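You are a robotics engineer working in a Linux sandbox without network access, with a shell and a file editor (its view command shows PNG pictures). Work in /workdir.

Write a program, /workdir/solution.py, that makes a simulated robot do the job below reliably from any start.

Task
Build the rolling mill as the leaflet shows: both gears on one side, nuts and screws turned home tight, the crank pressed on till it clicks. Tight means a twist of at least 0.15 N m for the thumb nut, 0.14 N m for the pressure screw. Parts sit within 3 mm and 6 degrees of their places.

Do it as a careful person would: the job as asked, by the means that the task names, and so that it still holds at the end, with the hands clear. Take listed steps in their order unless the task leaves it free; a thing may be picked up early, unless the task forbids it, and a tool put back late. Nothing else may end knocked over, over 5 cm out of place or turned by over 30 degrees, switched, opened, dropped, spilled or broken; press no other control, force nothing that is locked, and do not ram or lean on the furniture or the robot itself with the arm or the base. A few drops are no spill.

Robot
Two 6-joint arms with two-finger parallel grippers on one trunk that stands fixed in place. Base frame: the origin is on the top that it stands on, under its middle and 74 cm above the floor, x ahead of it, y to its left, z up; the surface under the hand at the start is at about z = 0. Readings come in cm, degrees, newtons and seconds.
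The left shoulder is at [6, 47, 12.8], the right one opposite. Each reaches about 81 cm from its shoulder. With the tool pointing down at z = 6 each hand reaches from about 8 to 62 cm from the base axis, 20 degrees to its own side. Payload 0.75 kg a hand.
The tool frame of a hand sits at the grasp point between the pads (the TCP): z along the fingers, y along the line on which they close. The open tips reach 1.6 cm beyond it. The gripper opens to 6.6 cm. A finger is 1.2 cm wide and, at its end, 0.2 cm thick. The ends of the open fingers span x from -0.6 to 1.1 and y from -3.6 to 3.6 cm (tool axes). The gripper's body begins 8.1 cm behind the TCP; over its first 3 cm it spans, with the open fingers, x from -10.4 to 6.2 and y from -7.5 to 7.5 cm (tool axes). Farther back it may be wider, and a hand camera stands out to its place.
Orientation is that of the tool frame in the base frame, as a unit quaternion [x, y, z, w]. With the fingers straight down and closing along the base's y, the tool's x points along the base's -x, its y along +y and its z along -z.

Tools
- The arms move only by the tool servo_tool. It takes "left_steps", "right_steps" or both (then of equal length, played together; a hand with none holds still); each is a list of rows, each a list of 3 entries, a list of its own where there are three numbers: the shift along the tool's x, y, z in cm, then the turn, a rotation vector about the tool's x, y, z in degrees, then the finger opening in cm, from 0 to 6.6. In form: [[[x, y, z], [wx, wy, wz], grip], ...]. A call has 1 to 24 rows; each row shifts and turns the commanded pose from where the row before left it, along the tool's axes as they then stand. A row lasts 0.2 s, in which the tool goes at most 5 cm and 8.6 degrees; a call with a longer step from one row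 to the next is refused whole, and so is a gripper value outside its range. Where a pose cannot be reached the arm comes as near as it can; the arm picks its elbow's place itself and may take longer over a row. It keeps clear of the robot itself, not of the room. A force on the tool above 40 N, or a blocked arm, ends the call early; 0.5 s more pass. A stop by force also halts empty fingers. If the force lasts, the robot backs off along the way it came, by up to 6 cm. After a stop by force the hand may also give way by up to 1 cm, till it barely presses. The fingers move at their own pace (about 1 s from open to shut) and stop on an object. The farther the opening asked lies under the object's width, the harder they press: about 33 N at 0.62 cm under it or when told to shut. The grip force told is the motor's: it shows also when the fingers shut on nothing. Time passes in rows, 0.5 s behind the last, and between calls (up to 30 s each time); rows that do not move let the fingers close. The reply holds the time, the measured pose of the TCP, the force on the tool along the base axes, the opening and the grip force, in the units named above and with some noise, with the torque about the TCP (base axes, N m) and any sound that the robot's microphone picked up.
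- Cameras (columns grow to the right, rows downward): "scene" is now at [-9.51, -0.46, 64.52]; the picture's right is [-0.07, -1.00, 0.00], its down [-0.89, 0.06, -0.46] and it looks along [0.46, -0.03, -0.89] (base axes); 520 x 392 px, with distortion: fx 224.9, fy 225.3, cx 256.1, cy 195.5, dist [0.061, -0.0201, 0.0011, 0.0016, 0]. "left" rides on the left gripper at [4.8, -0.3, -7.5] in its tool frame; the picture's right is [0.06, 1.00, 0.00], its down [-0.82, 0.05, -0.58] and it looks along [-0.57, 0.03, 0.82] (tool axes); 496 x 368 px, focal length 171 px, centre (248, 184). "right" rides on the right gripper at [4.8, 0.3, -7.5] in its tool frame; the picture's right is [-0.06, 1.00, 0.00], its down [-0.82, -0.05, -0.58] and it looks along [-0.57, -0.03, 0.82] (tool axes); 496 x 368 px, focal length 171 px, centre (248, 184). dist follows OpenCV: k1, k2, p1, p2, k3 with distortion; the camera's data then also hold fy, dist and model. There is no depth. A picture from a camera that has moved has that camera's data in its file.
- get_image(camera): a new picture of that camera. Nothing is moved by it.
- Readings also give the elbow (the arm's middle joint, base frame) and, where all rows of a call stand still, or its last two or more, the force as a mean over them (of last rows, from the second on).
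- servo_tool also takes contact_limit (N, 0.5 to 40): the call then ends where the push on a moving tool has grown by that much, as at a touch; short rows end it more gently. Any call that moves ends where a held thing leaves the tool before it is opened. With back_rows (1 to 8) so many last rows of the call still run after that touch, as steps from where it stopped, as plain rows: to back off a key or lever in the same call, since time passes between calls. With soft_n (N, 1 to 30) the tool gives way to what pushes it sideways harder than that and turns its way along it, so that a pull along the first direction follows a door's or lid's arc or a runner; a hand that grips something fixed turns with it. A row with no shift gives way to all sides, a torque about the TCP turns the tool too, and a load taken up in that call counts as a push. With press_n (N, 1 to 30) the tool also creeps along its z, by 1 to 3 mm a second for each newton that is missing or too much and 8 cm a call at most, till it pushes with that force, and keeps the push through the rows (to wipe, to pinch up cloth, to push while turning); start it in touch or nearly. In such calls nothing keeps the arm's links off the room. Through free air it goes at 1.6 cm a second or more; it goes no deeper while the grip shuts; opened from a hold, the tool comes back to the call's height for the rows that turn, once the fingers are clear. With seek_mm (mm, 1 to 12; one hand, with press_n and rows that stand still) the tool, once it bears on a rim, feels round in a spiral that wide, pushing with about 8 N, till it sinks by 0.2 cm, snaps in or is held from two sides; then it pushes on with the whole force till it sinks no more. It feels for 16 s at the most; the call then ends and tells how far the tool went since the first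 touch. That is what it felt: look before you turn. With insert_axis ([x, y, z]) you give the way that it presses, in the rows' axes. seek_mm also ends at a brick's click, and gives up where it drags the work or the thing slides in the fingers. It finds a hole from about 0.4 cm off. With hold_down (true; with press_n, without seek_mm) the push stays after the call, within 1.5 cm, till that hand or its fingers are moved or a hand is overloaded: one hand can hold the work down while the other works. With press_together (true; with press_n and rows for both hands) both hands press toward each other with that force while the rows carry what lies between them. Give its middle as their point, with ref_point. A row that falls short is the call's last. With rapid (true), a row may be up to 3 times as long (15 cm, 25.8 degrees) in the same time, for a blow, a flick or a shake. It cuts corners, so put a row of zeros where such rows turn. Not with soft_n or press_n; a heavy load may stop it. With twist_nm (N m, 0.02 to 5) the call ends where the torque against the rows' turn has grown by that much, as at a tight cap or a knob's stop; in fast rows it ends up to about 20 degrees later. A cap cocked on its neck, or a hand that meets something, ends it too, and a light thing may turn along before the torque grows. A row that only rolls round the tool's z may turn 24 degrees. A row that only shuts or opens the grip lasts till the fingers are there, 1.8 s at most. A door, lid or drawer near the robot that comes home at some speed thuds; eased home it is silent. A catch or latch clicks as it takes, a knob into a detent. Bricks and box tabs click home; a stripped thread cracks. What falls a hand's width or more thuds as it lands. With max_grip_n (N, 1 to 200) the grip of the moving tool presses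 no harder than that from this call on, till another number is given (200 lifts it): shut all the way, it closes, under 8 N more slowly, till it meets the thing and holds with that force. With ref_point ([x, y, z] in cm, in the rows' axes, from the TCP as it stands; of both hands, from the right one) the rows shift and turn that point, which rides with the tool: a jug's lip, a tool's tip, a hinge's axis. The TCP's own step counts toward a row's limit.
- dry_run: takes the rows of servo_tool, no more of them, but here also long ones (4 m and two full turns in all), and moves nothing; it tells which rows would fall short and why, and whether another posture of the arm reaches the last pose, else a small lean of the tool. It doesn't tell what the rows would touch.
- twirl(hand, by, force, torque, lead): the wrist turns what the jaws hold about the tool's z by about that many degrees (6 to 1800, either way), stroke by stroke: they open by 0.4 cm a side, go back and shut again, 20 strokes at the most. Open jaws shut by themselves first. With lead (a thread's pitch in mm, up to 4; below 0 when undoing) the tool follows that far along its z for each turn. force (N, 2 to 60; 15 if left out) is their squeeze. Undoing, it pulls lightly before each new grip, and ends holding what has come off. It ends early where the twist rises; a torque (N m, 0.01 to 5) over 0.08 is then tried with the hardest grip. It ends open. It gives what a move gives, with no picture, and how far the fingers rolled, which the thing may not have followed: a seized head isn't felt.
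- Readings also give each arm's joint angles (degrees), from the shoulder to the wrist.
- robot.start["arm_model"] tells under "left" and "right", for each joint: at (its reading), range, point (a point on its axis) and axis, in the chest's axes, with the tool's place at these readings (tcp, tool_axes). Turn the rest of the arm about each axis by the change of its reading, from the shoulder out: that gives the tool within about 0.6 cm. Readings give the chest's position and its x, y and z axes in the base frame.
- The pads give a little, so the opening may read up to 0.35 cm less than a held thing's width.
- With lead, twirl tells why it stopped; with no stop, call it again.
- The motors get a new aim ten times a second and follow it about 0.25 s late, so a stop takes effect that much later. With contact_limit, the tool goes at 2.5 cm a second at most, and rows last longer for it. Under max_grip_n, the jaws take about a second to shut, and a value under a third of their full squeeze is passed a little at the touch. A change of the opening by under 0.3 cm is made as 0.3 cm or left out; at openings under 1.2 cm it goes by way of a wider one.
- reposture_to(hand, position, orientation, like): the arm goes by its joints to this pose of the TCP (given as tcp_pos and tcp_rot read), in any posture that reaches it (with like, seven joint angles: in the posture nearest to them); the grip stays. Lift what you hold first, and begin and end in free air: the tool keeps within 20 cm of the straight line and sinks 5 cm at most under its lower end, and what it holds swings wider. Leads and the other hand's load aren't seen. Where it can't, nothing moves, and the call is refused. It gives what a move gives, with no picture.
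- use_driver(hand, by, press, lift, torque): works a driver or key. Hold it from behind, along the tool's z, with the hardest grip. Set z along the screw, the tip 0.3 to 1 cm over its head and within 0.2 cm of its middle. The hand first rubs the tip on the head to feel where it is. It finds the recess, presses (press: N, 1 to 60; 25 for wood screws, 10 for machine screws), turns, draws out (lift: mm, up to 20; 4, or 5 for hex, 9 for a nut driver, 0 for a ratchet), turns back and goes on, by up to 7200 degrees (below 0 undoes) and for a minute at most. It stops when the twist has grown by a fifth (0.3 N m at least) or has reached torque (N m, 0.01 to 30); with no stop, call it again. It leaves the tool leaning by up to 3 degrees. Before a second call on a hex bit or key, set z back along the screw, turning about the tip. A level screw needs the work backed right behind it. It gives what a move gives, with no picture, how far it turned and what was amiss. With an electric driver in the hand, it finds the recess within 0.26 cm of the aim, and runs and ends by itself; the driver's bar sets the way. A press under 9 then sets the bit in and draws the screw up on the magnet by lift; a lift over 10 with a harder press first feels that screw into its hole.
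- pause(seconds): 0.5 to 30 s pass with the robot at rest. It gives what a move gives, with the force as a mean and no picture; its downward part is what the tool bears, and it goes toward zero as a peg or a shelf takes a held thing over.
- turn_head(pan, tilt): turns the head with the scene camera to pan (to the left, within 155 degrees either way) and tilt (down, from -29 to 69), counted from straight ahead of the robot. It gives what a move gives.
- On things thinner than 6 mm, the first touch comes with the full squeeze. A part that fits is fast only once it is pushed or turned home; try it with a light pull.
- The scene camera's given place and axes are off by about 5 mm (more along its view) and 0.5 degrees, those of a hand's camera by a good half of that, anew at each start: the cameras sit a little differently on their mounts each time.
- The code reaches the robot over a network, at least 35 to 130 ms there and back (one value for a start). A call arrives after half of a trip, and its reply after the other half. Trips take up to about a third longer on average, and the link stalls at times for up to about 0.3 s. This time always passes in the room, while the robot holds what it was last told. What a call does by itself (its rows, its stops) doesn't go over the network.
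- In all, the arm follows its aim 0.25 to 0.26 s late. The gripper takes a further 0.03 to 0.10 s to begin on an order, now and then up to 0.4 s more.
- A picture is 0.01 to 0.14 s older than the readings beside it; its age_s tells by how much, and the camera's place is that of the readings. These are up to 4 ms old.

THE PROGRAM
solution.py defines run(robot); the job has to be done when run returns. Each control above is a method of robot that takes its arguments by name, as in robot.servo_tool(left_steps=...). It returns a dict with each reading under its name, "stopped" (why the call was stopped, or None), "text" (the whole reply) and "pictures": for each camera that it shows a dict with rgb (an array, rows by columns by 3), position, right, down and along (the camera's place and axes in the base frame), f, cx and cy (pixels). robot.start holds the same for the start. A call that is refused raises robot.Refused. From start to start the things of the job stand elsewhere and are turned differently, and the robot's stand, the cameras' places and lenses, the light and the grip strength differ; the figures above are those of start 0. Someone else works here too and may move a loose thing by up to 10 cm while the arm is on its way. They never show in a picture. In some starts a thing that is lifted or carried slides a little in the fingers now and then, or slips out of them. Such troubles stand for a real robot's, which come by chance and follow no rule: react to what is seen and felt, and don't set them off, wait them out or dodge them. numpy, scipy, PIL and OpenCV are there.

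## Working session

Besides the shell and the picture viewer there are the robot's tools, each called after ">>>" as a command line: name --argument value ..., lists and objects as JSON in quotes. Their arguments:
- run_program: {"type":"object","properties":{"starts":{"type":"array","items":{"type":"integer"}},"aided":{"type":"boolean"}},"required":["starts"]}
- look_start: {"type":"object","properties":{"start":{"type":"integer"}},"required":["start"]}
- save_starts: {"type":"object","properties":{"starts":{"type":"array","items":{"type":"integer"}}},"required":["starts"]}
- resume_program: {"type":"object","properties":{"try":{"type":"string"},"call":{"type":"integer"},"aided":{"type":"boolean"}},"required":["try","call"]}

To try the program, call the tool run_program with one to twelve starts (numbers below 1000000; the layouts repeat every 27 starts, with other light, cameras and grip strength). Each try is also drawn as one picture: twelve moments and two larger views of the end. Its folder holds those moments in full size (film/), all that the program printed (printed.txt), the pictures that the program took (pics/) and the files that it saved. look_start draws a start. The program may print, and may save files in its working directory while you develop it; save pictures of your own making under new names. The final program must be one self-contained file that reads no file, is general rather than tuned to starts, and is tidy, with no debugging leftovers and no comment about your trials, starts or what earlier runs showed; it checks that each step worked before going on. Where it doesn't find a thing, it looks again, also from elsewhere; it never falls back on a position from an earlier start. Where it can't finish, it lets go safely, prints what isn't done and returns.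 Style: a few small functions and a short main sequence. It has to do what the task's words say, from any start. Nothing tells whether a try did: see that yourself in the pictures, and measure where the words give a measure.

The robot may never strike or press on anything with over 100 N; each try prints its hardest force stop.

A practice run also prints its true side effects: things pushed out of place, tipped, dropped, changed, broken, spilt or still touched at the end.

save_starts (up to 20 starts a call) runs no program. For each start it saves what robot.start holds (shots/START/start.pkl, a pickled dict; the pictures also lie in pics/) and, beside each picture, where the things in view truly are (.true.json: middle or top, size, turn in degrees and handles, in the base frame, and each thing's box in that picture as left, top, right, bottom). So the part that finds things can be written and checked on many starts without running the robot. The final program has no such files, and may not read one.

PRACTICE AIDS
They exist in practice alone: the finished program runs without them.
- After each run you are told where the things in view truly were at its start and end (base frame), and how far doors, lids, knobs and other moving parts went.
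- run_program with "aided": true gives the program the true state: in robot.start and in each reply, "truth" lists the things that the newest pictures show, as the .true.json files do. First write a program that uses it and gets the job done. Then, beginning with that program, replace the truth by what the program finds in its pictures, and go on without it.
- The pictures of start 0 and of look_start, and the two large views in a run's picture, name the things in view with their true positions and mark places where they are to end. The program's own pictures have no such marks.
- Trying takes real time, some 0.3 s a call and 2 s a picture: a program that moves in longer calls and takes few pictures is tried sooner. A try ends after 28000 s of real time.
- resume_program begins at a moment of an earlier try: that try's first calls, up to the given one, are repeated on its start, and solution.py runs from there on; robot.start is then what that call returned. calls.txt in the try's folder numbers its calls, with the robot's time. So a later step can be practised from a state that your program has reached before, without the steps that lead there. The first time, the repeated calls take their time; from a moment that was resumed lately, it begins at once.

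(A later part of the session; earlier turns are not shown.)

```bash
cd /workdir; cat exp/h.py exp/full.py t28.py src/dev.py build.sh
```

```text
# ---- harness: logging wrappers
LOG=[]; STATE={}
def now(): return f"[{STATE['robot'].n} t{STATE['robot'].t:.0f} cpu{time.process_time():.0f}]"
class Spy(Counter):
    t=0
    def __getattr__(s,name):
        f=getattr(s.r,name)
        def g(**k):
            s.n+=1; r=f(**k); s.t=r.get('t',s.t)
            if r.get('truth'): s.truth=r['truth']
            x=said(r) if name!='get_image' else ''
            if r.get('stopped') or any(w in x for w in('sound','heard','short','click','thud','crack','snap')): print('   !',now(),name,r.get('stopped'),x[:330])
            return r
        return g
def wrap(owner,name,before=None,after=None):
    f=owner[name] if isinstance(owner,dict) else getattr(owner,name)
    def g(*a,**k):
        if before: before(*a,**k)
        try: r=f(*a,**k)
        except Trouble as e: print('   TROUBLE in',name,now(),e); raise
        if after: after(r,*a,**k)
        return r
    if isinstance(owner,dict): owner[name]=g
    else: setattr(owner,name,g)
G_=globals()
NAMES={'bearing':'bronze bearing','block':'pressure block','bridge':'mill bridge','nut':'thumb nut','screw':'pressure screw','crank':'mill crank','frame':'mill frame'}
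def true_near(c,kind):
    L=STATE['robot'].truth or []; L=L['things'] if isinstance(L,dict) else L
    return min((t for t in L if t['name']==NAMES.get(kind,kind)),key=lambda t:norm(t['centre']-c),default=None)
def lean_(T): return angle(T[:3,2],-Z)
def note(items,tag): LOG[-1].setdefault('items',[]).extend([(k,np.array(T)) for k,T in items]); LOG[-1]['tag']=tag
def logpic(p,a):
    LOG.append(dict(n=STATE['robot'].n,side=a.side,jpg=cv2.imencode('.jpg',p.rgb,[1,97,cv2.IMWRITE_JPEG_SAMPLING_FACTOR,cv2.IMWRITE_JPEG_SAMPLING_FACTOR_444])[1],T=p.T,tool=p.tool,q=p.q,f=p.f,c=p.c,opening=a.opening,wood=a.wood,mount=a.mount,tag='',truth=STATE['robot'].truth,step=len(STATE['bench'].done) if 'bench' in STATE else -1))
wrap(Arm,'look',after=logpic)
wrap(Arm,'aim_at',after=lambda r,a,T,*x:print('   aimed',now(),a.offset(T)))
wrap(Bench,'overview',after=lambda r,b:print('overview',now(),*[f'{k} {show(t.T)[[0,1,5]]} {t.score:.2f}' for k,t in b.fixtures.items() if k in FIXTURES]))
wrap(Bench,'calibrate',after=lambda r,b,a:print('calibrated',now(),a.side,len(a.sightings),np.degrees(a.errors[:6]).round(1),a.errors[6:9]))
wrap(Bench,'survey',after=lambda r,b,p:print('survey',now(),*[f'{t.kind[:3]}{t.centre.round(1)}{t.score:.2f}' for t in b.loose]))
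def _ex(r,b,a,t): print('  examined',now(),a.side,t.kind,t.centre,'up',t.T[2,:3],round(t.score,2),len(r)); note([(t.kind,t.T)],'examine')
wrap(Bench,'examine',after=_ex)
def _pk(b,c,t,p): print('  pick',now(),c.arm.side,t.kind,'lean %.0f>%.0f cost %.1f'%(lean_(c.start.T@c.grip.G),lean_(c.end.T@c.grip.G),c.cost),'to',c.end.T[:3,3])
wrap(G_,'pick',before=_pk,after=lambda r,b,c,t,p:print('   picked',now(),c.arm.opening,'vs plan',show(c.grip.G@c.arm.load.T)))
def _ml0(a,p): STATE['G']=a.load.T.copy()
def _ml1(r,a,p):
    d=show(inv(STATE['G'])@a.load.T); note([(a.load.kind,p.tool@a.load.T)],'load')
    T=p.tool@a.load.T; t=true_near(move(T,a.load.shape.centre),a.load.kind)
    print('   load',now(),'moved',d,'est',move(T,a.load.shape.centre),'tilt %.1f'%angle(T[:3,2],Z),*(['TRUE',t['centre'],t['tilt'],t['yaw']] if t else []))
wrap(G_,'measure_load',_ml0,_ml1)
def _sg(r,b,a,st,p):
    r=r[1]; STATE['F']=r; STATE['step']=st; note([('bridged frame' if st.kind in FASTENINGS else 'frame',r)],'sight')
    if a.load or r is b.frame.T: print('   sight',now(),'top',show(inv(F0@shift(z=15))@r@shift(z=15)),*(['FRAME MOVED',show(b.frame.T)] if r is b.frame.T else []))
wrap(G_,'sight',after=_sg)
wrap(G_,'let_go',before=lambda a,*x:print('   let go',now(),a.load and show(inv(STATE.get('F',F0))@a.tool@a.load.T),a.reply[a.side+'_force']))
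def _ho(r,b,st,S):
    T=STATE['best']; t=true_near(move(T,SHAPES[st.kind].centre),st.kind); note([(st.kind,T)],'seat')
    print('   seat',now(),st.kind,len(S),'h%.2f c%.2f'%r,t and (t['centre'],t['yaw'],t['tilt']))
wrap(G_,'best_pose',after=lambda r,*a,**k:STATE.update(best=r[0]))
wrap(G_,'seat',after=_ho)
wrap(G_,'snug',after=lambda r,b,a,st:print('   snug',now(),round(r,3),a.reply[a.side+'_grip_force']))
wrap(G_,'set_aside',before=lambda b,a:print('  set aside',now(),a.side))
VERDICT=[]
def judge(r,b,st):
    fr=true_near(F0[:3,3],'frame'); F=shift(*fr['centre'][:2])@turn(z=(fr['yaw']+180)%180-90) if fr else F0
    c=move(F@st.place,SHAPES[st.kind].centre); t=true_near(c,st.kind); d=norm(t['centre']-c) if t else 99
    ok=d<(1.6 if st.kind=='crank' else 1. if st.kind in KNOBS else .5); print('   JUDGE %.2f'%d,r,'' if ok==r else 'WRONG')
    if ok!=r: VERDICT.append('(WRONG)')
wrap(G_,'inspect',after=judge)
_go=Arm.go
def go_(a,*p,**k):
    r=_go(a,*p,**k)
    if STATE.get('press') and k.get('learn')==0: print('     press',now(),a.side,move(inv(STATE['bench'].frame.T)@a.tool,TIP),a.reply[a.side+'_force'])
    elif STATE.get('inserting') and k.get('learn')==0 and a.load:
        F=inv(STATE['F']@pose(STATE['step'].place[:3,3])); print('     push',now(),(F@p[-1]@a.load.T)[:3,3],(F@a.tool@a.load.T)[:3,3],a.reply[a.side+'_force'])
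    return r
Arm.go=go_
wrap(G_,'insert',before=lambda *a:STATE.update(inserting=1),after=lambda *a:STATE.update(inserting=0))
wrap(G_,'fetch',before=lambda *a:STATE.update(inserting=0))
wrap(G_,'set_fingertips',after=lambda r,b,a,*x:STATE.update(press=1))
def _as(r,b,again,k):
    st=STEPS[k]; STATE['press']=0
    f=true_near(F0[:3,3],'frame'); F=shift(*f['centre'][:2])@turn(z=(f['yaw']+180)%180-90) if f else F0
    c=move(F@st.place,SHAPES[st.kind].centre); t=true_near(c,st.kind); d=norm(t['centre']-c) if t else 99
    VERDICT.append(f"{st.kind[:2]}{'' if d<.35 else '!%.1f'%d}"); print('   TRUE',t and t['centre'],'off %.2f'%d,'frame',f and (f['centre'],f['yaw'],f['tilt'])); checkpoint(b)
    if d>.6 and STATE.get('strict',True): raise SystemExit
wrap(G_,'assemble',after=_as)
wrap(G_,'prepare',after=lambda r,b,a:checkpoint(b))
def _ch(b):
    if STATE['robot'].n>3: checkpoint(b,'trouble'); VERDICT.append('(h)'); STATE['inserting']=STATE['press']=0
    if VERDICT[-4:]==['(h)']*4: raise SystemExit
wrap(G_,'clear_hands',before=_ch)
def full(robot,resume=None,first=None,upto=14):
    import traceback,resource
    b=start(robot,resume); b.__dict__.setdefault('last_seen',{})
    try:
        if not resume: persist(b,prepare)
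        for k in range(len(b.done) if first is None else first,upto): persist(b,assemble,k)
        for a in b.arms: b.park(a)
    except SystemExit: pass
    except Trouble as e: print('RESULT gave up',e)
    except Exception: traceback.print_exc(file=sys.stdout); checkpoint(b,'crash')
    finish(); print('RESULT',now(),*VERDICT,resource.getrusage(0).ru_maxrss//1024,'MB')
import sys,builtins
_out=open('log.txt','w')
def print(*a,**k):
    k.pop('flush',0); k.pop('file',0); builtins.print(*a,**k,file=_out,flush=True)
    if a and str(a[0]).startswith(('RESULT','Hitch')): builtins.print(*a,**k)
def start(robot,resume=None):
    robot=STATE['robot']=Spy(robot)
    if resume:
        b=load_bench('/workdir/runs/'+resume,robot); robot.n=b.extra['n']
    else: b=Bench(robot)
    STATE['bench']=b; return b
def checkpoint(b,name=None):
    n=STATE['robot'].n; save_bench(f'c{n}.pkl',b,n=n); print('== checkpoint',name or len(b.done),now(),flush=True)
def finish(): pickle.dump(LOG,open('log.pkl','wb'))
def run(robot): full(robot)
# kinematic dry run of the whole pipeline
from t25 import *
import lib, traceback
DIST=[0]
def follow(a,path,learn=1,**o):
    a.q=a.goal=a.aim=path[-1]; DIST[0]+=len(path)*.2+.6; return True
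Arm.follow=follow
def set_grip(a,o,**k): a.grip=float(np.clip(o,0,6.6)); a.opening=a.grip if o else W[0]
W=[0]; Bench.survey=lambda b,p:None; Arm.holds=lambda a,w:True; Arm.set_grip=set_grip; Arm.look=lambda a:None; Arm.check_load=lambda a:None
lib.measure_load=lambda a,p:setattr(a,'opening',a.width); lib.sight=lambda b,a,s,p:(None,b.frame.T); lib.contrast=lambda *a:1; lib.fit=lambda P,s,T,*a,**k:Fit(T,1,1)
lib.identify=lambda kind,P,spot,T:Thing(kind,T,1)
_pick=lib.pick
def pick_(b,c,t,p):
    LINE.append(f'{c.arm.side[0].upper()}{lean(c.start.T@c.grip.G):.0f}>{lean(c.end.T@c.grip.G):.0f}:{c.cost:.1f}'+(f'v{len(p)}' if len(p)<3 else '')); c.arm.opening=c.start.opening; _pick(b,c,t,p)
lib.pick=pick_
if __name__=='__main__':
  for n in eval(sys.argv[1]):
    b=bench_for(n); b.last_seen={}; LINE=[]; DIST[0]=0
    for st in STEPS[:int(sys.argv[2]) if len(sys.argv)>2 else 99]:
        t1=time.time(); LINE.append('|'+st.kind[:2])
        try: lib.insert(b,st,lib.fetch(b,st))
        except Trouble as e:
            fr=traceback.extract_tb(e.__traceback__); LINE.append(f'FAIL({e}; '+'>'.join(f'{f.name}' for f in fr[1:])+')'); save_bench(f'v/fail{n}_{len(b.done)}.pkl',b)
            for a in b.arms: a.load=None; a.q=a.goal=a.joints_for(down(27,a.sign*32,24,-a.sign*40))
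            if b.missing(st.kind)==0: b.loose.remove(next(t for t in b.loose if t.kind==st.kind))
        b.done.append(st)
        if time.time()-t1>8: LINE.append(f'[{time.time()-t1:.0f}s]')
    print(n,*LINE,int(DIST[0]),flush=True)

# ================================================================ development helpers
import pickle, time, os
np.set_printoptions(suppress=True, linewidth=200, precision=2)
def show(T):
    d=untwist(T); return np.r_[d[:3],np.degrees(d[3:])].round(2)
def draw(pic,items=(),scale=3,crop=None,gamma=0.7,others=()):
    im=(255*(pic.rgb[:,:,::-1]/255.)**gamma).astype(np.uint8); im=cv2.resize(im,None,fx=scale,fy=scale,interpolation=cv2.INTER_CUBIC); U=[]
    for i,(shape,T) in enumerate(items):
        shape=SHAPES[shape] if isinstance(shape,str) else shape
        _,uv,n,rim=pic.outline(shape,T,others); U.append(uv)
        for u in uv: cv2.circle(im,tuple(np.round(((u+.5)*scale-.5)*16).astype(int)),10,[(0,0,255),(0,255,0),(255,0,255),(255,255,0)][i%4],-1,cv2.LINE_AA,4)
    if crop is True:
        U=U[0]; lo,hi=(U.min(0),U.max(0)) if len(U) else (np.zeros(2),np.ones(2)*50)
        crop=np.r_[lo-20,hi+20].clip(0)
    if crop is not None:
        c=(np.array(crop)*scale).astype(int); im=im[c[1]:c[3],c[0]:c[2]]
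    return cv2.rotate(im,cv2.ROTATE_180) if not pic.dist.any() else im
def tile(ims,out,cols=4,size=400,tall=None):
    R=[]; tall=tall or size
    for im in ims:
        s=min(size/im.shape[1],tall/im.shape[0]); x=cv2.resize(im,None,fx=s,fy=s,interpolation=cv2.INTER_AREA)[:tall,:size]; t=np.zeros((tall,size,3),np.uint8); t[:x.shape[0],:x.shape[1]]=x; R.append(t)
    while len(R)%cols: R.append(np.zeros((tall,size,3),np.uint8))
    cv2.imwrite(out,np.vstack([np.hstack(R[i:i+cols]) for i in range(0,len(R),cols)]))
def save_arms(name,*arms,**extra):
    pickle.dump(([{k:v for k,v in a.__dict__.items() if k not in('robot','reply')} for a in arms],extra),open(name,'wb'))
def load_arms(name,robot):
    states,extra=pickle.load(open(name,'rb')); arms=[]
    for s in states:
        a=Arm.__new__(Arm); a.__dict__.update(s); a.robot=robot; arms.append(a)
    return arms,extra
class Counter:
    def __init__(s,robot): s.r=robot; s.n=0; s.start=robot.start; s.Refused=robot.Refused; s.truth=robot.start.get('truth')
    def __getattr__(s,name):
        f=getattr(s.r,name)
        def g(**k):
            s.n+=1; r=f(**k)
            if r.get('truth'): s.truth=r['truth']
            return r
        return g
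def said(r):
    return ' | '.join(l for l in r['text'].split('\n') if not l.startswith(('left_','right_','chest','head pan','t:')) and 'joints allow' not in l)[:600]
F0=shift(17.5,2,0)
def save_bench(name,b,**extra):
    th=lambda t:t and (t.kind,t.T,t.score)
    arms=[{k:(th(v) if k=='load' else v) for k,v in a.__dict__.items() if k not in('robot','reply')} for a in b.arms]
    rest={k:v for k,v in b.__dict__.items() if k not in('robot','arms','fixtures','loose','done')}
    pickle.dump(dict(arms=arms,fixtures=[th(t) for t in b.fixtures.values()],loose=[th(t) for t in b.loose],done=len(b.done),rest=rest,extra=extra),open(name,'wb'))
def load_bench(name,robot=None):
    s=pickle.load(open(name,'rb')); b=Bench.__new__(Bench); b.robot=robot; b.arms=[]
    for d in s['arms']:
        a=Arm.__new__(Arm); a.__dict__.update(d); a.robot=robot; a.load=a.load and Thing(*a.load); b.arms.append(a)
        if robot: a.note(robot.start)
    b.fixtures={t[0]:Thing(*t) for t in s['fixtures']}; b.loose=[Thing(*t) for t in s['loose']]; b.done=STEPS[:s['done']]; b.__dict__.update(s['rest']); b.extra=s['extra']
    return b
#!/bin/bash
# build.sh exp.py : development build; without argument: the final program
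cd /workdir
if [ -z "$1" ]; then cat src/[a-z]_*.py > solution.py; else cat src/[a-y]_*.py src/dev.py "$@" > solution.py; fi
cat src/[a-y]_*.py src/dev.py > lib.py
python3 -c "import ast;ast.parse(open('solution.py').read())"
```

```bash
cd /workdir; ./build.sh exp/h.py exp/full.py; free -m; ps aux --sort=-%cpu | head -4 | cut -c1-150
```

```text
               total        used        free      shared  buff/cache   available
Mem:            3984         506        3376          13         332        3478
Swap:              0           0           0
USER       PID %CPU %MEM    VSZ   RSS TTY      STAT START   TIME COMMAND
```

>>> run_program --starts '[1,2,6,7,11,13]' --aided true

```text
start 1: the program ran to its end; ended at 2154 s after 1116 calls; force stops 0; side effects: none; picture: runs/036_start1/film.png
truly, at the start (base frame, cm): bronze bearing middle [11.3, -17.2, 2.5], turned 66.0 degrees; bronze bearing middle [4.2, -23.7, 2.5], turned -89.0 degrees; bronze bearing middle [2.6, -33.0, 2.5], turned -32.0 degrees; bronze bearing middle [16.0, -11.2, 1.7], turned 96.0 degrees; pressure block middle [11.0, -23.6, 1.9], turned -89.0 degrees; pressure block middle [11.1, -30.4, 1.9], turned -89.0 degrees; drive roller middle [5.9, 21.8, 2.9], turned -62.0 degrees; top roller middle [12.5, 22.0, 2.9], turned -67.0 degrees; mill bridge middle [21.3, 20.4, 1.7], turned -96.0 degrees; thumb nut middle [17.0, -16.0, 1.5], turned 91.0 degrees; pressure screw middle [31.1, -28.7, 1.0], turned 15.0 degrees; thumb nut middle [15.8, -23.0, 1.5], turned 45.0 degrees; pressure screw middle [25.5, -16.0, 2.3], turned 79.0 degrees; mill crank middle [20.8, -29.7, 2.0], turned 1.0 degrees; fittings board middle [13.7, -23.6, 1.5], turned -89.0 degrees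; rolling mill leaflet middle [48.0, 4.0, 13.3], turned -70.0 degrees
truly, at the end (base frame, cm): bronze bearing middle [17.5, -2.4, 8.7], turned -90.0 degrees; bronze bearing middle [17.5, -2.4, 12.2], turned -90.0 degrees; bronze bearing middle [17.5, 6.4, 8.7], turned 90.0 degrees; pressure block middle [17.5, -2.4, 14.0], turned -90.0 degrees; pressure block middle [17.5, 6.4, 14.0], turned -90.0 degrees; drive roller middle [17.5, 1.6, 8.6], turned 180.0 degrees; top roller middle [17.5, 2.8, 12.0], turned -3.0 degrees; mill bridge middle [17.5, 2.0, 16.5], turned -90.0 degrees; thumb nut middle [20.1, -2.4, 17.7], turned 75.0 degrees; pressure screw middle [17.5, -2.4, 18.1], turned -124.0 degrees; thumb nut middle [14.9, 6.4, 17.7], turned 102.0 degrees; pressure screw middle [17.5, 6.4, 18.1], turned -123.0 degrees; mill crank middle [17.4, -8.0, 5.6], turned 180.0 degrees; fittings board middle [13.7, -23.6, 1.5], turned -89.0 degrees; roller board middle [14.4, 21.1, 1.6], turned -96.0 degrees; mill frame middle [17.5, 2.0, 8.9], turned -90.0 degrees
Hitch: the bearing is not where it was
RESULT [1116 t2154 cpu341] be be dr be (h) be to bl bl br nu nu sc sc cr 332 MB

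start 2: the program ran to its end; ended at 2080 s after 1125 calls; force stops 0; side effects: none; picture: runs/036_start2/film.png
truly, at the start (base frame, cm): bronze bearing middle [2.9, -12.8, 2.5], turned 92.0 degrees; bronze bearing middle [5.0, -23.0, 2.5], turned -90.0 degrees; bronze bearing middle [5.7, -32.9, 2.5], turned 96.0 degrees; bronze bearing middle [14.5, -13.7, 2.5], turned -52.0 degrees; pressure block middle [11.8, -23.0, 1.9], turned -90.0 degrees; pressure block middle [11.8, -29.8, 1.9], turned -90.0 degrees; drive roller middle [3.0, 25.7, 2.9], turned -84.0 degrees; top roller middle [9.6, 25.7, 2.9], turned -85.0 degrees; mill bridge middle [20.4, 31.4, 1.7], turned 37.0 degrees; thumb nut middle [24.8, -11.2, 0.7], turned 67.0 degrees; pressure screw middle [24.0, -15.8, 3.8], turned 90.0 degrees; thumb nut middle [17.9, -21.0, 1.5], turned 90.0 degrees; pressure screw middle [24.0, -22.2, 3.8], turned 90.0 degrees; mill crank middle [21.5, -29.2, 2.0], turned 0.0 degrees; mill frame middle [17.5, 2.0, 8.9], turned -90.0 degrees; rolling mill leaflet middle [45.5, -4.7, 13.3], turned -104.0 degrees
truly, at the end (base frame, cm): bronze bearing middle [17.5, -2.4, 12.2], turned 90.0 degrees; bronze bearing middle [17.5, 6.4, 12.2], turned 90.0 degrees; bronze bearing middle [17.5, -2.4, 8.7], turned -90.0 degrees; pressure block middle [17.5, -2.4, 14.0], turned -90.0 degrees; pressure block middle [17.5, 6.4, 14.0], turned -90.0 degrees; drive roller middle [17.5, 1.6, 8.6], turned 171.0 degrees; top roller middle [17.5, 2.7, 12.0], turned -151.0 degrees; mill bridge middle [17.5, 2.1, 16.5], turned -90.0 degrees; thumb nut middle [20.1, -2.4, 17.7], turned 11.0 degrees; pressure screw middle [17.5, -2.3, 18.1], turned 124.0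 degrees; thumb nut middle [14.9, 6.4, 17.7], turned 86.0 degrees; pressure screw middle [17.5, 6.5, 18.1], turned 135.0 degrees; mill crank middle [17.5, -8.0, 5.6], turned 179.0 degrees; fittings board middle [14.5, -23.0, 1.5], turned -90.0 degrees; roller board middle [11.4, 24.7, 1.6], turned -98.0 degrees; rolling mill leaflet middle [45.5, -4.7, 13.3], turned -104.0 degrees
Hitch: the block is not where it was
Hitch: the block has slipped
RESULT [1125 t2080 cpu332] be be dr be be to bl (h) (h) bl br nu nu sc sc cr 325 MB

start 6: the program ran to its end; ended at 2589 s after 1510 calls; force stops 0; side effects: none; picture: runs/036_start6/film.png
truly, at the start (base frame, cm): bronze bearing middle [7.8, -18.5, 2.5], turned -174.0 degrees; bronze bearing middle [2.0, -23.0, 2.5], turned 92.0 degrees; bronze bearing middle [5.4, -33.1, 2.5], turned -171.0 degrees; bronze bearing middle [8.9, -12.2, 2.2], turned -179.0 degrees; pressure block middle [11.7, -29.4, 1.9], turned -59.0 degrees; pressure block middle [14.0, -35.4, 1.6], turned 136.0 degrees; drive roller middle [4.3, 25.6, 2.9], turned -68.0 degrees; top roller middle [10.8, 26.9, 2.9], turned -69.0 degrees; mill bridge middle [20.1, 31.4, 1.7], turned -57.0 degrees; thumb nut middle [12.9, -18.4, 1.5], turned 158.0 degrees; pressure screw middle [25.9, -22.6, 1.4], turned -77.0 degrees; thumb nut middle [4.3, -27.9, 1.5], turned -176.0 degrees; pressure screw middle [36.9, -27.3, 1.5], turned 169.0 degrees; mill crank middle [21.6, -29.0, 2.0], turned 7.0 degrees; fittings board middle [13.9, -23.6, 1.5], turned -83.0 degrees; rolling mill leaflet middle [44.7, 10.1, 13.3], turned -101.0 degrees
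truly, at the end (base frame, cm): bronze bearing middle [17.5, -2.4, 8.7], turned 90.0 degrees; bronze bearing middle [17.5, -2.4, 12.2], turned 90.0 degrees; pressure block middle [17.5, -2.4, 14.0], turned -90.0 degrees; pressure block middle [17.5, 6.4, 14.0], turned -90.0 degrees; drive roller middle [17.5, 1.6, 8.6], turned 0.0 degrees; top roller middle [17.5, 2.8, 12.0], turned -106.0 degrees; mill bridge middle [17.6, 1.9, 16.5], turned -90.0 degrees; thumb nut middle [20.1, -2.4, 17.7], turned 129.0 degrees; pressure screw middle [17.6, 6.3, 18.1], turned -49.0 degrees; thumb nut middle [14.9, 6.4, 17.7], turned 42.0 degrees; pressure screw middle [17.6, -2.5, 18.1], turned -77.0 degrees; mill crank middle [17.4, -8.0, 5.6], turned 176.0 degrees; fittings board middle [13.8, -23.7, 1.5], turned -84.0 degrees; roller board middle [12.8, 26.3, 1.6], turned -87.0 degrees; rolling mill leaflet middle [44.7, 10.1, 13.3], turned -101.0 degrees; mill frame middle [17.5, 2.0, 8.9], turned -90.0 degrees
Hitch: the bearing has slipped
Hitch: the bearing sticks
Hitch: the bearing sticks
Hitch: the crank does not click
Hitch: the crank does not click
RESULT [1510 t2588 cpu400] be be dr (h) be (h) (h) be to bl bl br nu nu sc sc (h) (WRONG) (h) cr 322 MB

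start 7: the program ran to its end; ended at 1997 s after 1081 calls; force stops 0; side effects: none; picture: runs/036_start7/film.png
truly, at the start (base frame, cm): bronze bearing middle [4.2, -11.3, 2.3], turned 45.0 degrees; bronze bearing middle [4.7, -22.7, 2.5], turned -97.0 degrees; bronze bearing middle [3.8, -29.5, 2.5], turned -97.0 degrees; bronze bearing middle [10.7, -17.6, 2.5], turned -171.0 degrees; pressure block middle [11.4, -23.6, 1.9], turned -97.0 degrees; pressure block middle [10.6, -30.3, 1.9], turned -97.0 degrees; drive roller middle [3.2, 25.5, 2.9], turned -64.0 degrees; top roller middle [9.6, 27.2, 2.9], turned -66.0 degrees; mill bridge middle [18.1, 32.3, 1.7], turned 62.0 degrees; thumb nut middle [21.1, -15.5, 1.5], turned -71.0 degrees; pressure screw middle [27.3, -14.1, 1.0], turned 81.0 degrees; thumb nut middle [17.7, -22.3, 1.5], turned 83.0 degrees; pressure screw middle [23.6, -24.3, 3.8], turned 83.0 degrees; mill crank middle [20.3, -31.0, 2.0], turned -7.0 degrees; fittings board middle [14.1, -23.9, 1.5], turned -97.0 degrees; roller board middle [11.6, 26.7, 1.6], turned -84.0 degrees
truly, at the end (base frame, cm): bronze bearing middle [17.5, 6.4, 8.7], turned 90.0 degrees; bronze bearing middle [17.5, -2.4, 12.2], turned 91.0 degrees; bronze bearing middle [17.5, 6.4, 12.2], turned -90.0 degrees; bronze bearing middle [17.5, -2.4, 8.7], turned 90.0 degrees; pressure block middle [17.5, -2.4, 14.0], turned -90.0 degrees; pressure block middle [17.5, 6.4, 14.0], turned 90.0 degrees; drive roller middle [17.4, 1.9, 8.6], turned -180.0 degrees; top roller middle [17.5, 2.8, 12.0], turned -131.0 degrees; mill bridge middle [17.5, 2.0, 16.5], turned 90.0 degrees; thumb nut middle [14.9, 6.4, 17.7], turned -108.0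 degrees; pressure screw middle [17.5, 6.4, 18.1], turned -178.0 degrees; thumb nut middle [20.1, -2.4, 17.7], turned 70.0 degrees; pressure screw middle [17.5, -2.4, 18.1], turned 140.0 degrees; mill crank middle [11.8, -7.7, 1.9], turned -22.0 degrees; mill frame middle [17.5, 2.0, 8.9], turned -90.0 degrees; roller board middle [11.6, 26.7, 1.6], turned -84.0 degrees
Hitch: the left arm cannot reach there
Hitch: the bearing sticks
Hitch: the crank is not in its place
Hitch: no hand can get at a crank
Hitch: no hand can get at a crank
Hitch: no hand can get at a crank
RESULT [1081 t1997 cpu374] be (h) be dr be (h) be to bl bl br nu nu sc sc (h) (h) (h) (h) 329 MB

start 11: the program ran to its end; ended at 2259 s after 1276 calls; force stops 4, the hardest at 40 N; side effects: none; picture: runs/036_start11/film.png
truly, at the start (base frame, cm): bronze bearing middle [2.7, -12.0, 2.4], turned 38.0 degrees; bronze bearing middle [5.0, -23.4, 2.5], turned -93.0 degrees; bronze bearing middle [4.8, -32.8, 2.5], turned -105.0 degrees; bronze bearing middle [10.2, -14.6, 2.5], turned -112.0 degrees; pressure block middle [11.8, -23.9, 1.9], turned -93.0 degrees; pressure block middle [12.3, -33.1, 1.9], turned 101.0 degrees; drive roller middle [1.9, 22.8, 2.9], turned -22.0 degrees; top roller middle [8.4, 23.8, 2.9], turned -34.0 degrees; mill bridge middle [18.1, 19.2, 1.7], turned 97.0 degrees; thumb nut middle [18.0, -11.0, 0.7], turned 89.0 degrees; pressure screw middle [24.4, -17.4, 3.8], turned 87.0 degrees; thumb nut middle [17.1, -23.1, 1.5], turned -72.0 degrees; pressure screw middle [24.0, -23.8, 3.8], turned 87.0 degrees; mill crank middle [21.1, -30.7, 2.0], turned -3.0 degrees; fittings board middle [14.4, -24.0, 1.5], turned -93.0 degrees;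 rolling mill leaflet middle [46.9, 9.7, 13.3], turned -105.0 degrees
truly, at the end (base frame, cm): bronze bearing middle [17.5, -2.4, 12.2], turned 90.0 degrees; bronze bearing middle [17.5, 6.4, 12.2], turned 90.0 degrees; bronze bearing middle [17.6, -2.4, 8.7], turned 90.0 degrees; pressure block middle [17.5, -2.4, 14.0], turned -90.0 degrees; drive roller middle [17.5, 1.9, 8.6], turned 180.0 degrees; top roller middle [17.5, 2.7, 12.0], turned -56.0 degrees; mill bridge middle [17.6, 1.9, 16.5], turned 90.0 degrees; thumb nut middle [14.9, 6.4, 17.7], turned 99.0 degrees; pressure screw middle [17.6, -2.5, 18.1], turned 75.0 degrees; thumb nut middle [20.1, -2.4, 17.7], turned -113.0 degrees; pressure screw middle [17.6, 6.3, 18.1], turned 72.0 degrees; mill crank middle [18.9, -7.7, 4.8], turned 174.0 degrees; roller board middle [10.4, 23.1, 1.6], turned -90.0 degrees; mill frame middle [17.5, 2.0, 8.9], turned -90.0 degrees; fittings board middle [14.4, -24.0, 1.5], turned -93.0 degrees; rolling mill leaflet middle [46.9, 9.7, 13.3], turned -105.0 degrees
Hitch: the crank does not click
Hitch: the crank does not click
Hitch: the crank does not click
Hitch: the crank does not click
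RESULT [1276 t2259 cpu345] be be dr be be to bl bl br nu nu sc sc (h) (h) (h) (h) 322 MB

start 13: the program ran to its end; ended at 1533 s after 786 calls; force stops 0; side effects: none; picture: runs/036_start13/film.png
truly, at the start (base frame, cm): bronze bearing middle [3.4, -14.8, 2.5], turned 139.0 degrees; bronze bearing middle [6.5, -23.8, 2.5], turned -92.0 degrees; bronze bearing middle [6.2, -30.5, 2.5], turned -92.0 degrees; bronze bearing middle [18.3, -16.4, 2.5], turned -152.0 degrees; pressure block middle [12.0, -25.7, 1.9], turned 87.0 degrees; pressure block middle [14.6, -36.2, 1.3], turned -165.0 degrees; drive roller middle [3.5, 19.8, 2.9], turned -58.0 degrees; top roller middle [9.8, 21.7, 2.9], turned -60.0 degrees; mill bridge middle [18.3, 25.5, 1.7], turned 90.0 degrees; thumb nut middle [8.6, -11.6, 0.7], turned -6.0 degrees; pressure screw middle [25.7, -17.2, 3.8], turned 88.0 degrees; thumb nut middle [19.4, -22.2, 1.5], turned 88.0 degrees; pressure screw middle [25.5, -23.6, 3.8], turned 88.0 degrees; mill crank middle [22.8, -30.6, 2.0], turned -2.0 degrees; fittings board middle [16.0, -24.1, 1.5], turned -92.0 degrees
truly, at the end (base frame, cm): bronze bearing middle [17.5, -2.4, 8.7], turned 90.0 degrees; bronze bearing middle [17.5, -2.4, 12.2], turned 89.0 degrees; pressure block middle [17.5, -2.4, 14.0], turned 90.0 degrees; pressure block middle [17.5, 6.4, 14.0], turned -90.0 degrees; drive roller middle [17.5, 1.8, 8.6], turned -79.0 degrees; top roller middle [17.5, 2.8, 12.0], turned -82.0 degrees; mill bridge middle [17.5, 2.0, 16.5], turned 90.0 degrees; thumb nut middle [20.1, -2.4, 17.7], turned -51.0 degrees; pressure screw middle [25.7, -17.2, 3.8], turned 88.0 degrees; thumb nut middle [19.4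, -22.2, 1.5], turned 88.0 degrees; pressure screw middle [25.5, -23.6, 3.8], turned 88.0 degrees; mill crank middle [22.8, -30.6, 2.0], turned -2.0 degrees; mill frame middle [17.5, 2.0, 8.9], turned -90.0 degrees; roller board middle [11.9, 21.3, 1.6], turned -82.0 degrees; fittings board middle [16.0, -24.1, 1.5], turned -92.0 degrees; rolling mill leaflet middle [46.4, 5.3, 13.3], turned -102.0 degrees
Hitch: the bearing sticks
Hitch: no hand can get at a nut
Hitch: no hand can get at a nut
Hitch: no hand can get at a nut
Hitch: no hand can get at a nut
RESULT [786 t1533 cpu899] be be dr be (h) be to bl bl br nu (h) (h) (h) (h) 341 MB
```

```bash
cd /workdir; tail -n +8 v/p0.txt; tail -n +8 v/p1.txt; for s in 1 2 6 7 11 13; do echo "--- $s"; grep -n -E "Hitch|TROUBLE|WRONG" runs/036_start$s/log.txt | cut -c1-160; done
```

```text
14 |be R1>0:0.2 |be R30>30:3.1 [9s] |dr FAIL(the right arm has no clear way; fetch>examine>views>take_turn>park>travel>plan_way) |be R0>0:0.2 |be R30>30:3.2 [10s] |to L7>0:0.3 |bl R2>0:0.4 |bl R18>30:8.2 R40>9:4.2 R11>30:2.6 [78s] |br L7>0:0.8 |nu R1>0:0.4 [15s] |nu R1>40:2.9 [586s] |sc R36>40:3.8 [16s] |sc R32>60:4.2 |cr R21>48:8.3 [21s] 640
16 |be R0>0:0.2 |be R18>20:1.5 L0>0:0.1 [21s] |dr L4>0:0.7 |be R0>0:0.2 |be R18>20:1.7 L0>0:0.1 [15s] |to L6>0:0.3 |bl R1>0:0.4 |bl R9>10:1.3 L0>0:0.4 [30s] |br L1>0:0.6 |nu R1>0:0.4 [24s] |nu R19>20:1.9 [91s] |sc R16>20:0.6 |sc R19>20:1.1 |cr R0>45:7.4 [23s] 738
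15 |be R0>0:0.2 |be L22>10:1.6v2 |dr L1>0:0.6 |be R3>0:0.3 |be R30>30:3.6 |to L5>0:0.3 |bl R1>0:0.5 |bl R10>10:1.6 L10>10:0.5 [9s] |br L0>0:0.4 |nu R9>10:0.4 |nu FAIL(no hand can get at a nut; fetch>choose) [426s] |sc R19>20:0.7 |sc L41>40:11.2v0 L40>50:3.4 [92s] |cr R1>45:7.4 653
17 |be R1>0:0.3 |be R11>30:4.0 [46s] |dr L3>0:0.7 [31s] |be R9>10:0.5 |be R21>30:4.7 [55s] |to L6>0:0.3 [13s] |bl R1>0:0.5 |bl FAIL(no hand can get at a block; fetch>choose) [119s] |br L0>0:0.5 |nu R2>0:0.5 [39s] |nu R19>20:1.8 [120s] |sc R40>50:3.4 [21s] |sc R31>50:6.5 [176s] |cr R2>45:7.4 [11s] 576
19 |be R0>0:0.2 |be R29>30:3.6 [75s] |dr FAIL(the right arm has no clear way; fetch>examine>views>take_turn>park>travel>plan_way) [24s] |be R1>0:0.3 |be R30>30:3.8 [47s] |to L6>0:0.3 |bl R2>0:0.4 |bl R30>30:3.7 [180s] |br L1>0:0.5 [8s] |nu R2>0:0.5 [23s] |nu L17>20:1.5 [46s] |sc R18>20:0.7 |sc R19>20:1.0 |cr R2>45:7.4 [21s] 566
--- 1
87:   TROUBLE in examine [324 t629 cpu137] the bearing is not where it was
88:   TROUBLE in fetch [324 t629 cpu137] the bearing is not where it was
89:   TROUBLE in assemble [324 t629 cpu137] the bearing is not where it was
90:Hitch: the bearing is not where it was
--- 2
135:   TROUBLE in examine [441 t841 cpu170] the block is not where it was
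136:   TROUBLE in fetch [441 t841 cpu170] the block is not where it was
137:   TROUBLE in assemble [441 t841 cpu170] the block is not where it was
138:Hitch: the block is not where it was
149:   TROUBLE in fetch [494 t947 cpu192] the block has slipped
150:   TROUBLE in assemble [494 t947 cpu192] the block has slipped
151:Hitch: the block has slipped
--- 6
91:   TROUBLE in pick [269 t474 cpu109] the bearing has slipped
92:   TROUBLE in fetch [269 t474 cpu109] the bearing has slipped
93:   TROUBLE in assemble [269 t474 cpu109] the bearing has slipped
94:Hitch: the bearing has slipped
165:   TROUBLE in insert [495 t827 cpu147] the bearing sticks
166:   TROUBLE in assemble [495 t827 cpu147] the bearing sticks
167:Hitch: the bearing sticks
186:   TROUBLE in insert [564 t952 cpu172] the bearing sticks
187:   TROUBLE in assemble [564 t952 cpu172] the bearing sticks
188:Hitch: the bearing sticks
457:   TROUBLE in assemble [1307 t2278 cpu364] the crank does not click
458:Hitch: the crank does not click
462:   JUDGE 7.18 True WRONG
509:   TROUBLE in assemble [1372 t2359 cpu372] the crank does not click
510:Hitch: the crank does not click
564:RESULT [1510 t2588 cpu400] be be dr (h) be (h) (h) be to bl bl br nu nu sc sc (h) (WRONG) (h) cr 322 MB
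--- 7
24:   TROUBLE in examine [116 t238 cpu90] the left arm cannot reach there
25:   TROUBLE in fetch [116 t238 cpu90] the left arm cannot reach there
26:   TROUBLE in assemble [116 t238 cpu90] the left arm cannot reach there
27:Hitch: the left arm cannot reach there
100:   TROUBLE in insert [302 t553 cpu137] the bearing sticks
101:   TROUBLE in assemble [302 t553 cpu137] the bearing sticks
102:Hitch: the bearing sticks
324:   TROUBLE in assemble [1012 t1863 cpu323] the crank is not in its place
325:Hitch: the crank is not in its place
331:   TROUBLE in fetch [1058 t1938 cpu344] no hand can get at a crank
332:   TROUBLE in assemble [1058 t1938 cpu344] no hand can get at a crank
333:Hitch: no hand can get at a crank
338:   TROUBLE in fetch [1069 t1967 cpu360] no hand can get at a crank
339:   TROUBLE in assemble [1069 t1967 cpu360] no hand can get at a crank
340:Hitch: no hand can get at a crank
345:   TROUBLE in fetch [1081 t1997 cpu374] no hand can get at a crank
346:   TROUBLE in assemble [1081 t1997 cpu374] no hand can get at a crank
347:Hitch: no hand can get at a crank
--- 11
352:   TROUBLE in assemble [1122 t2044 cpu320] the crank does not click
353:Hitch: the crank does not click
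390:   TROUBLE in assemble [1172 t2114 cpu328] the crank does not click
391:Hitch: the crank does not click
430:   TROUBLE in assemble [1224 t2186 cpu337] the crank does not click
431:Hitch: the crank does not click
470:   TROUBLE in assemble [1276 t2259 cpu345] the crank does not click
471:Hitch: the crank does not click
--- 13
98:   TROUBLE in insert [326 t580 cpu138] the bearing sticks
99:   TROUBLE in assemble [326 t580 cpu138] the bearing sticks
100:Hitch: the bearing sticks
232:   TROUBLE in fetch [762 t1402 cpu465] no hand can get at a nut
233:   TROUBLE in assemble [762 t1402 cpu465] no hand can get at a nut
234:Hitch: no hand can get at a nut
239:   TROUBLE in fetch [770 t1445 cpu605] no hand can get at a nut
240:   TROUBLE in assemble [770 t1445 cpu605] no hand can get at a nut
241:Hitch: no hand can get at a nut
246:   TROUBLE in fetch [778 t1489 cpu751] no hand can get at a nut
247:   TROUBLE in assemble [778 t1489 cpu751] no hand can get at a nut
248:Hitch: no hand can get at a nut
253:   TROUBLE in fetch [786 t1533 cpu899] no hand can get at a nut
254:   TROUBLE in assemble [786 t1533 cpu899] no hand can get at a nut
255:Hitch: no hand can get at a nut
```

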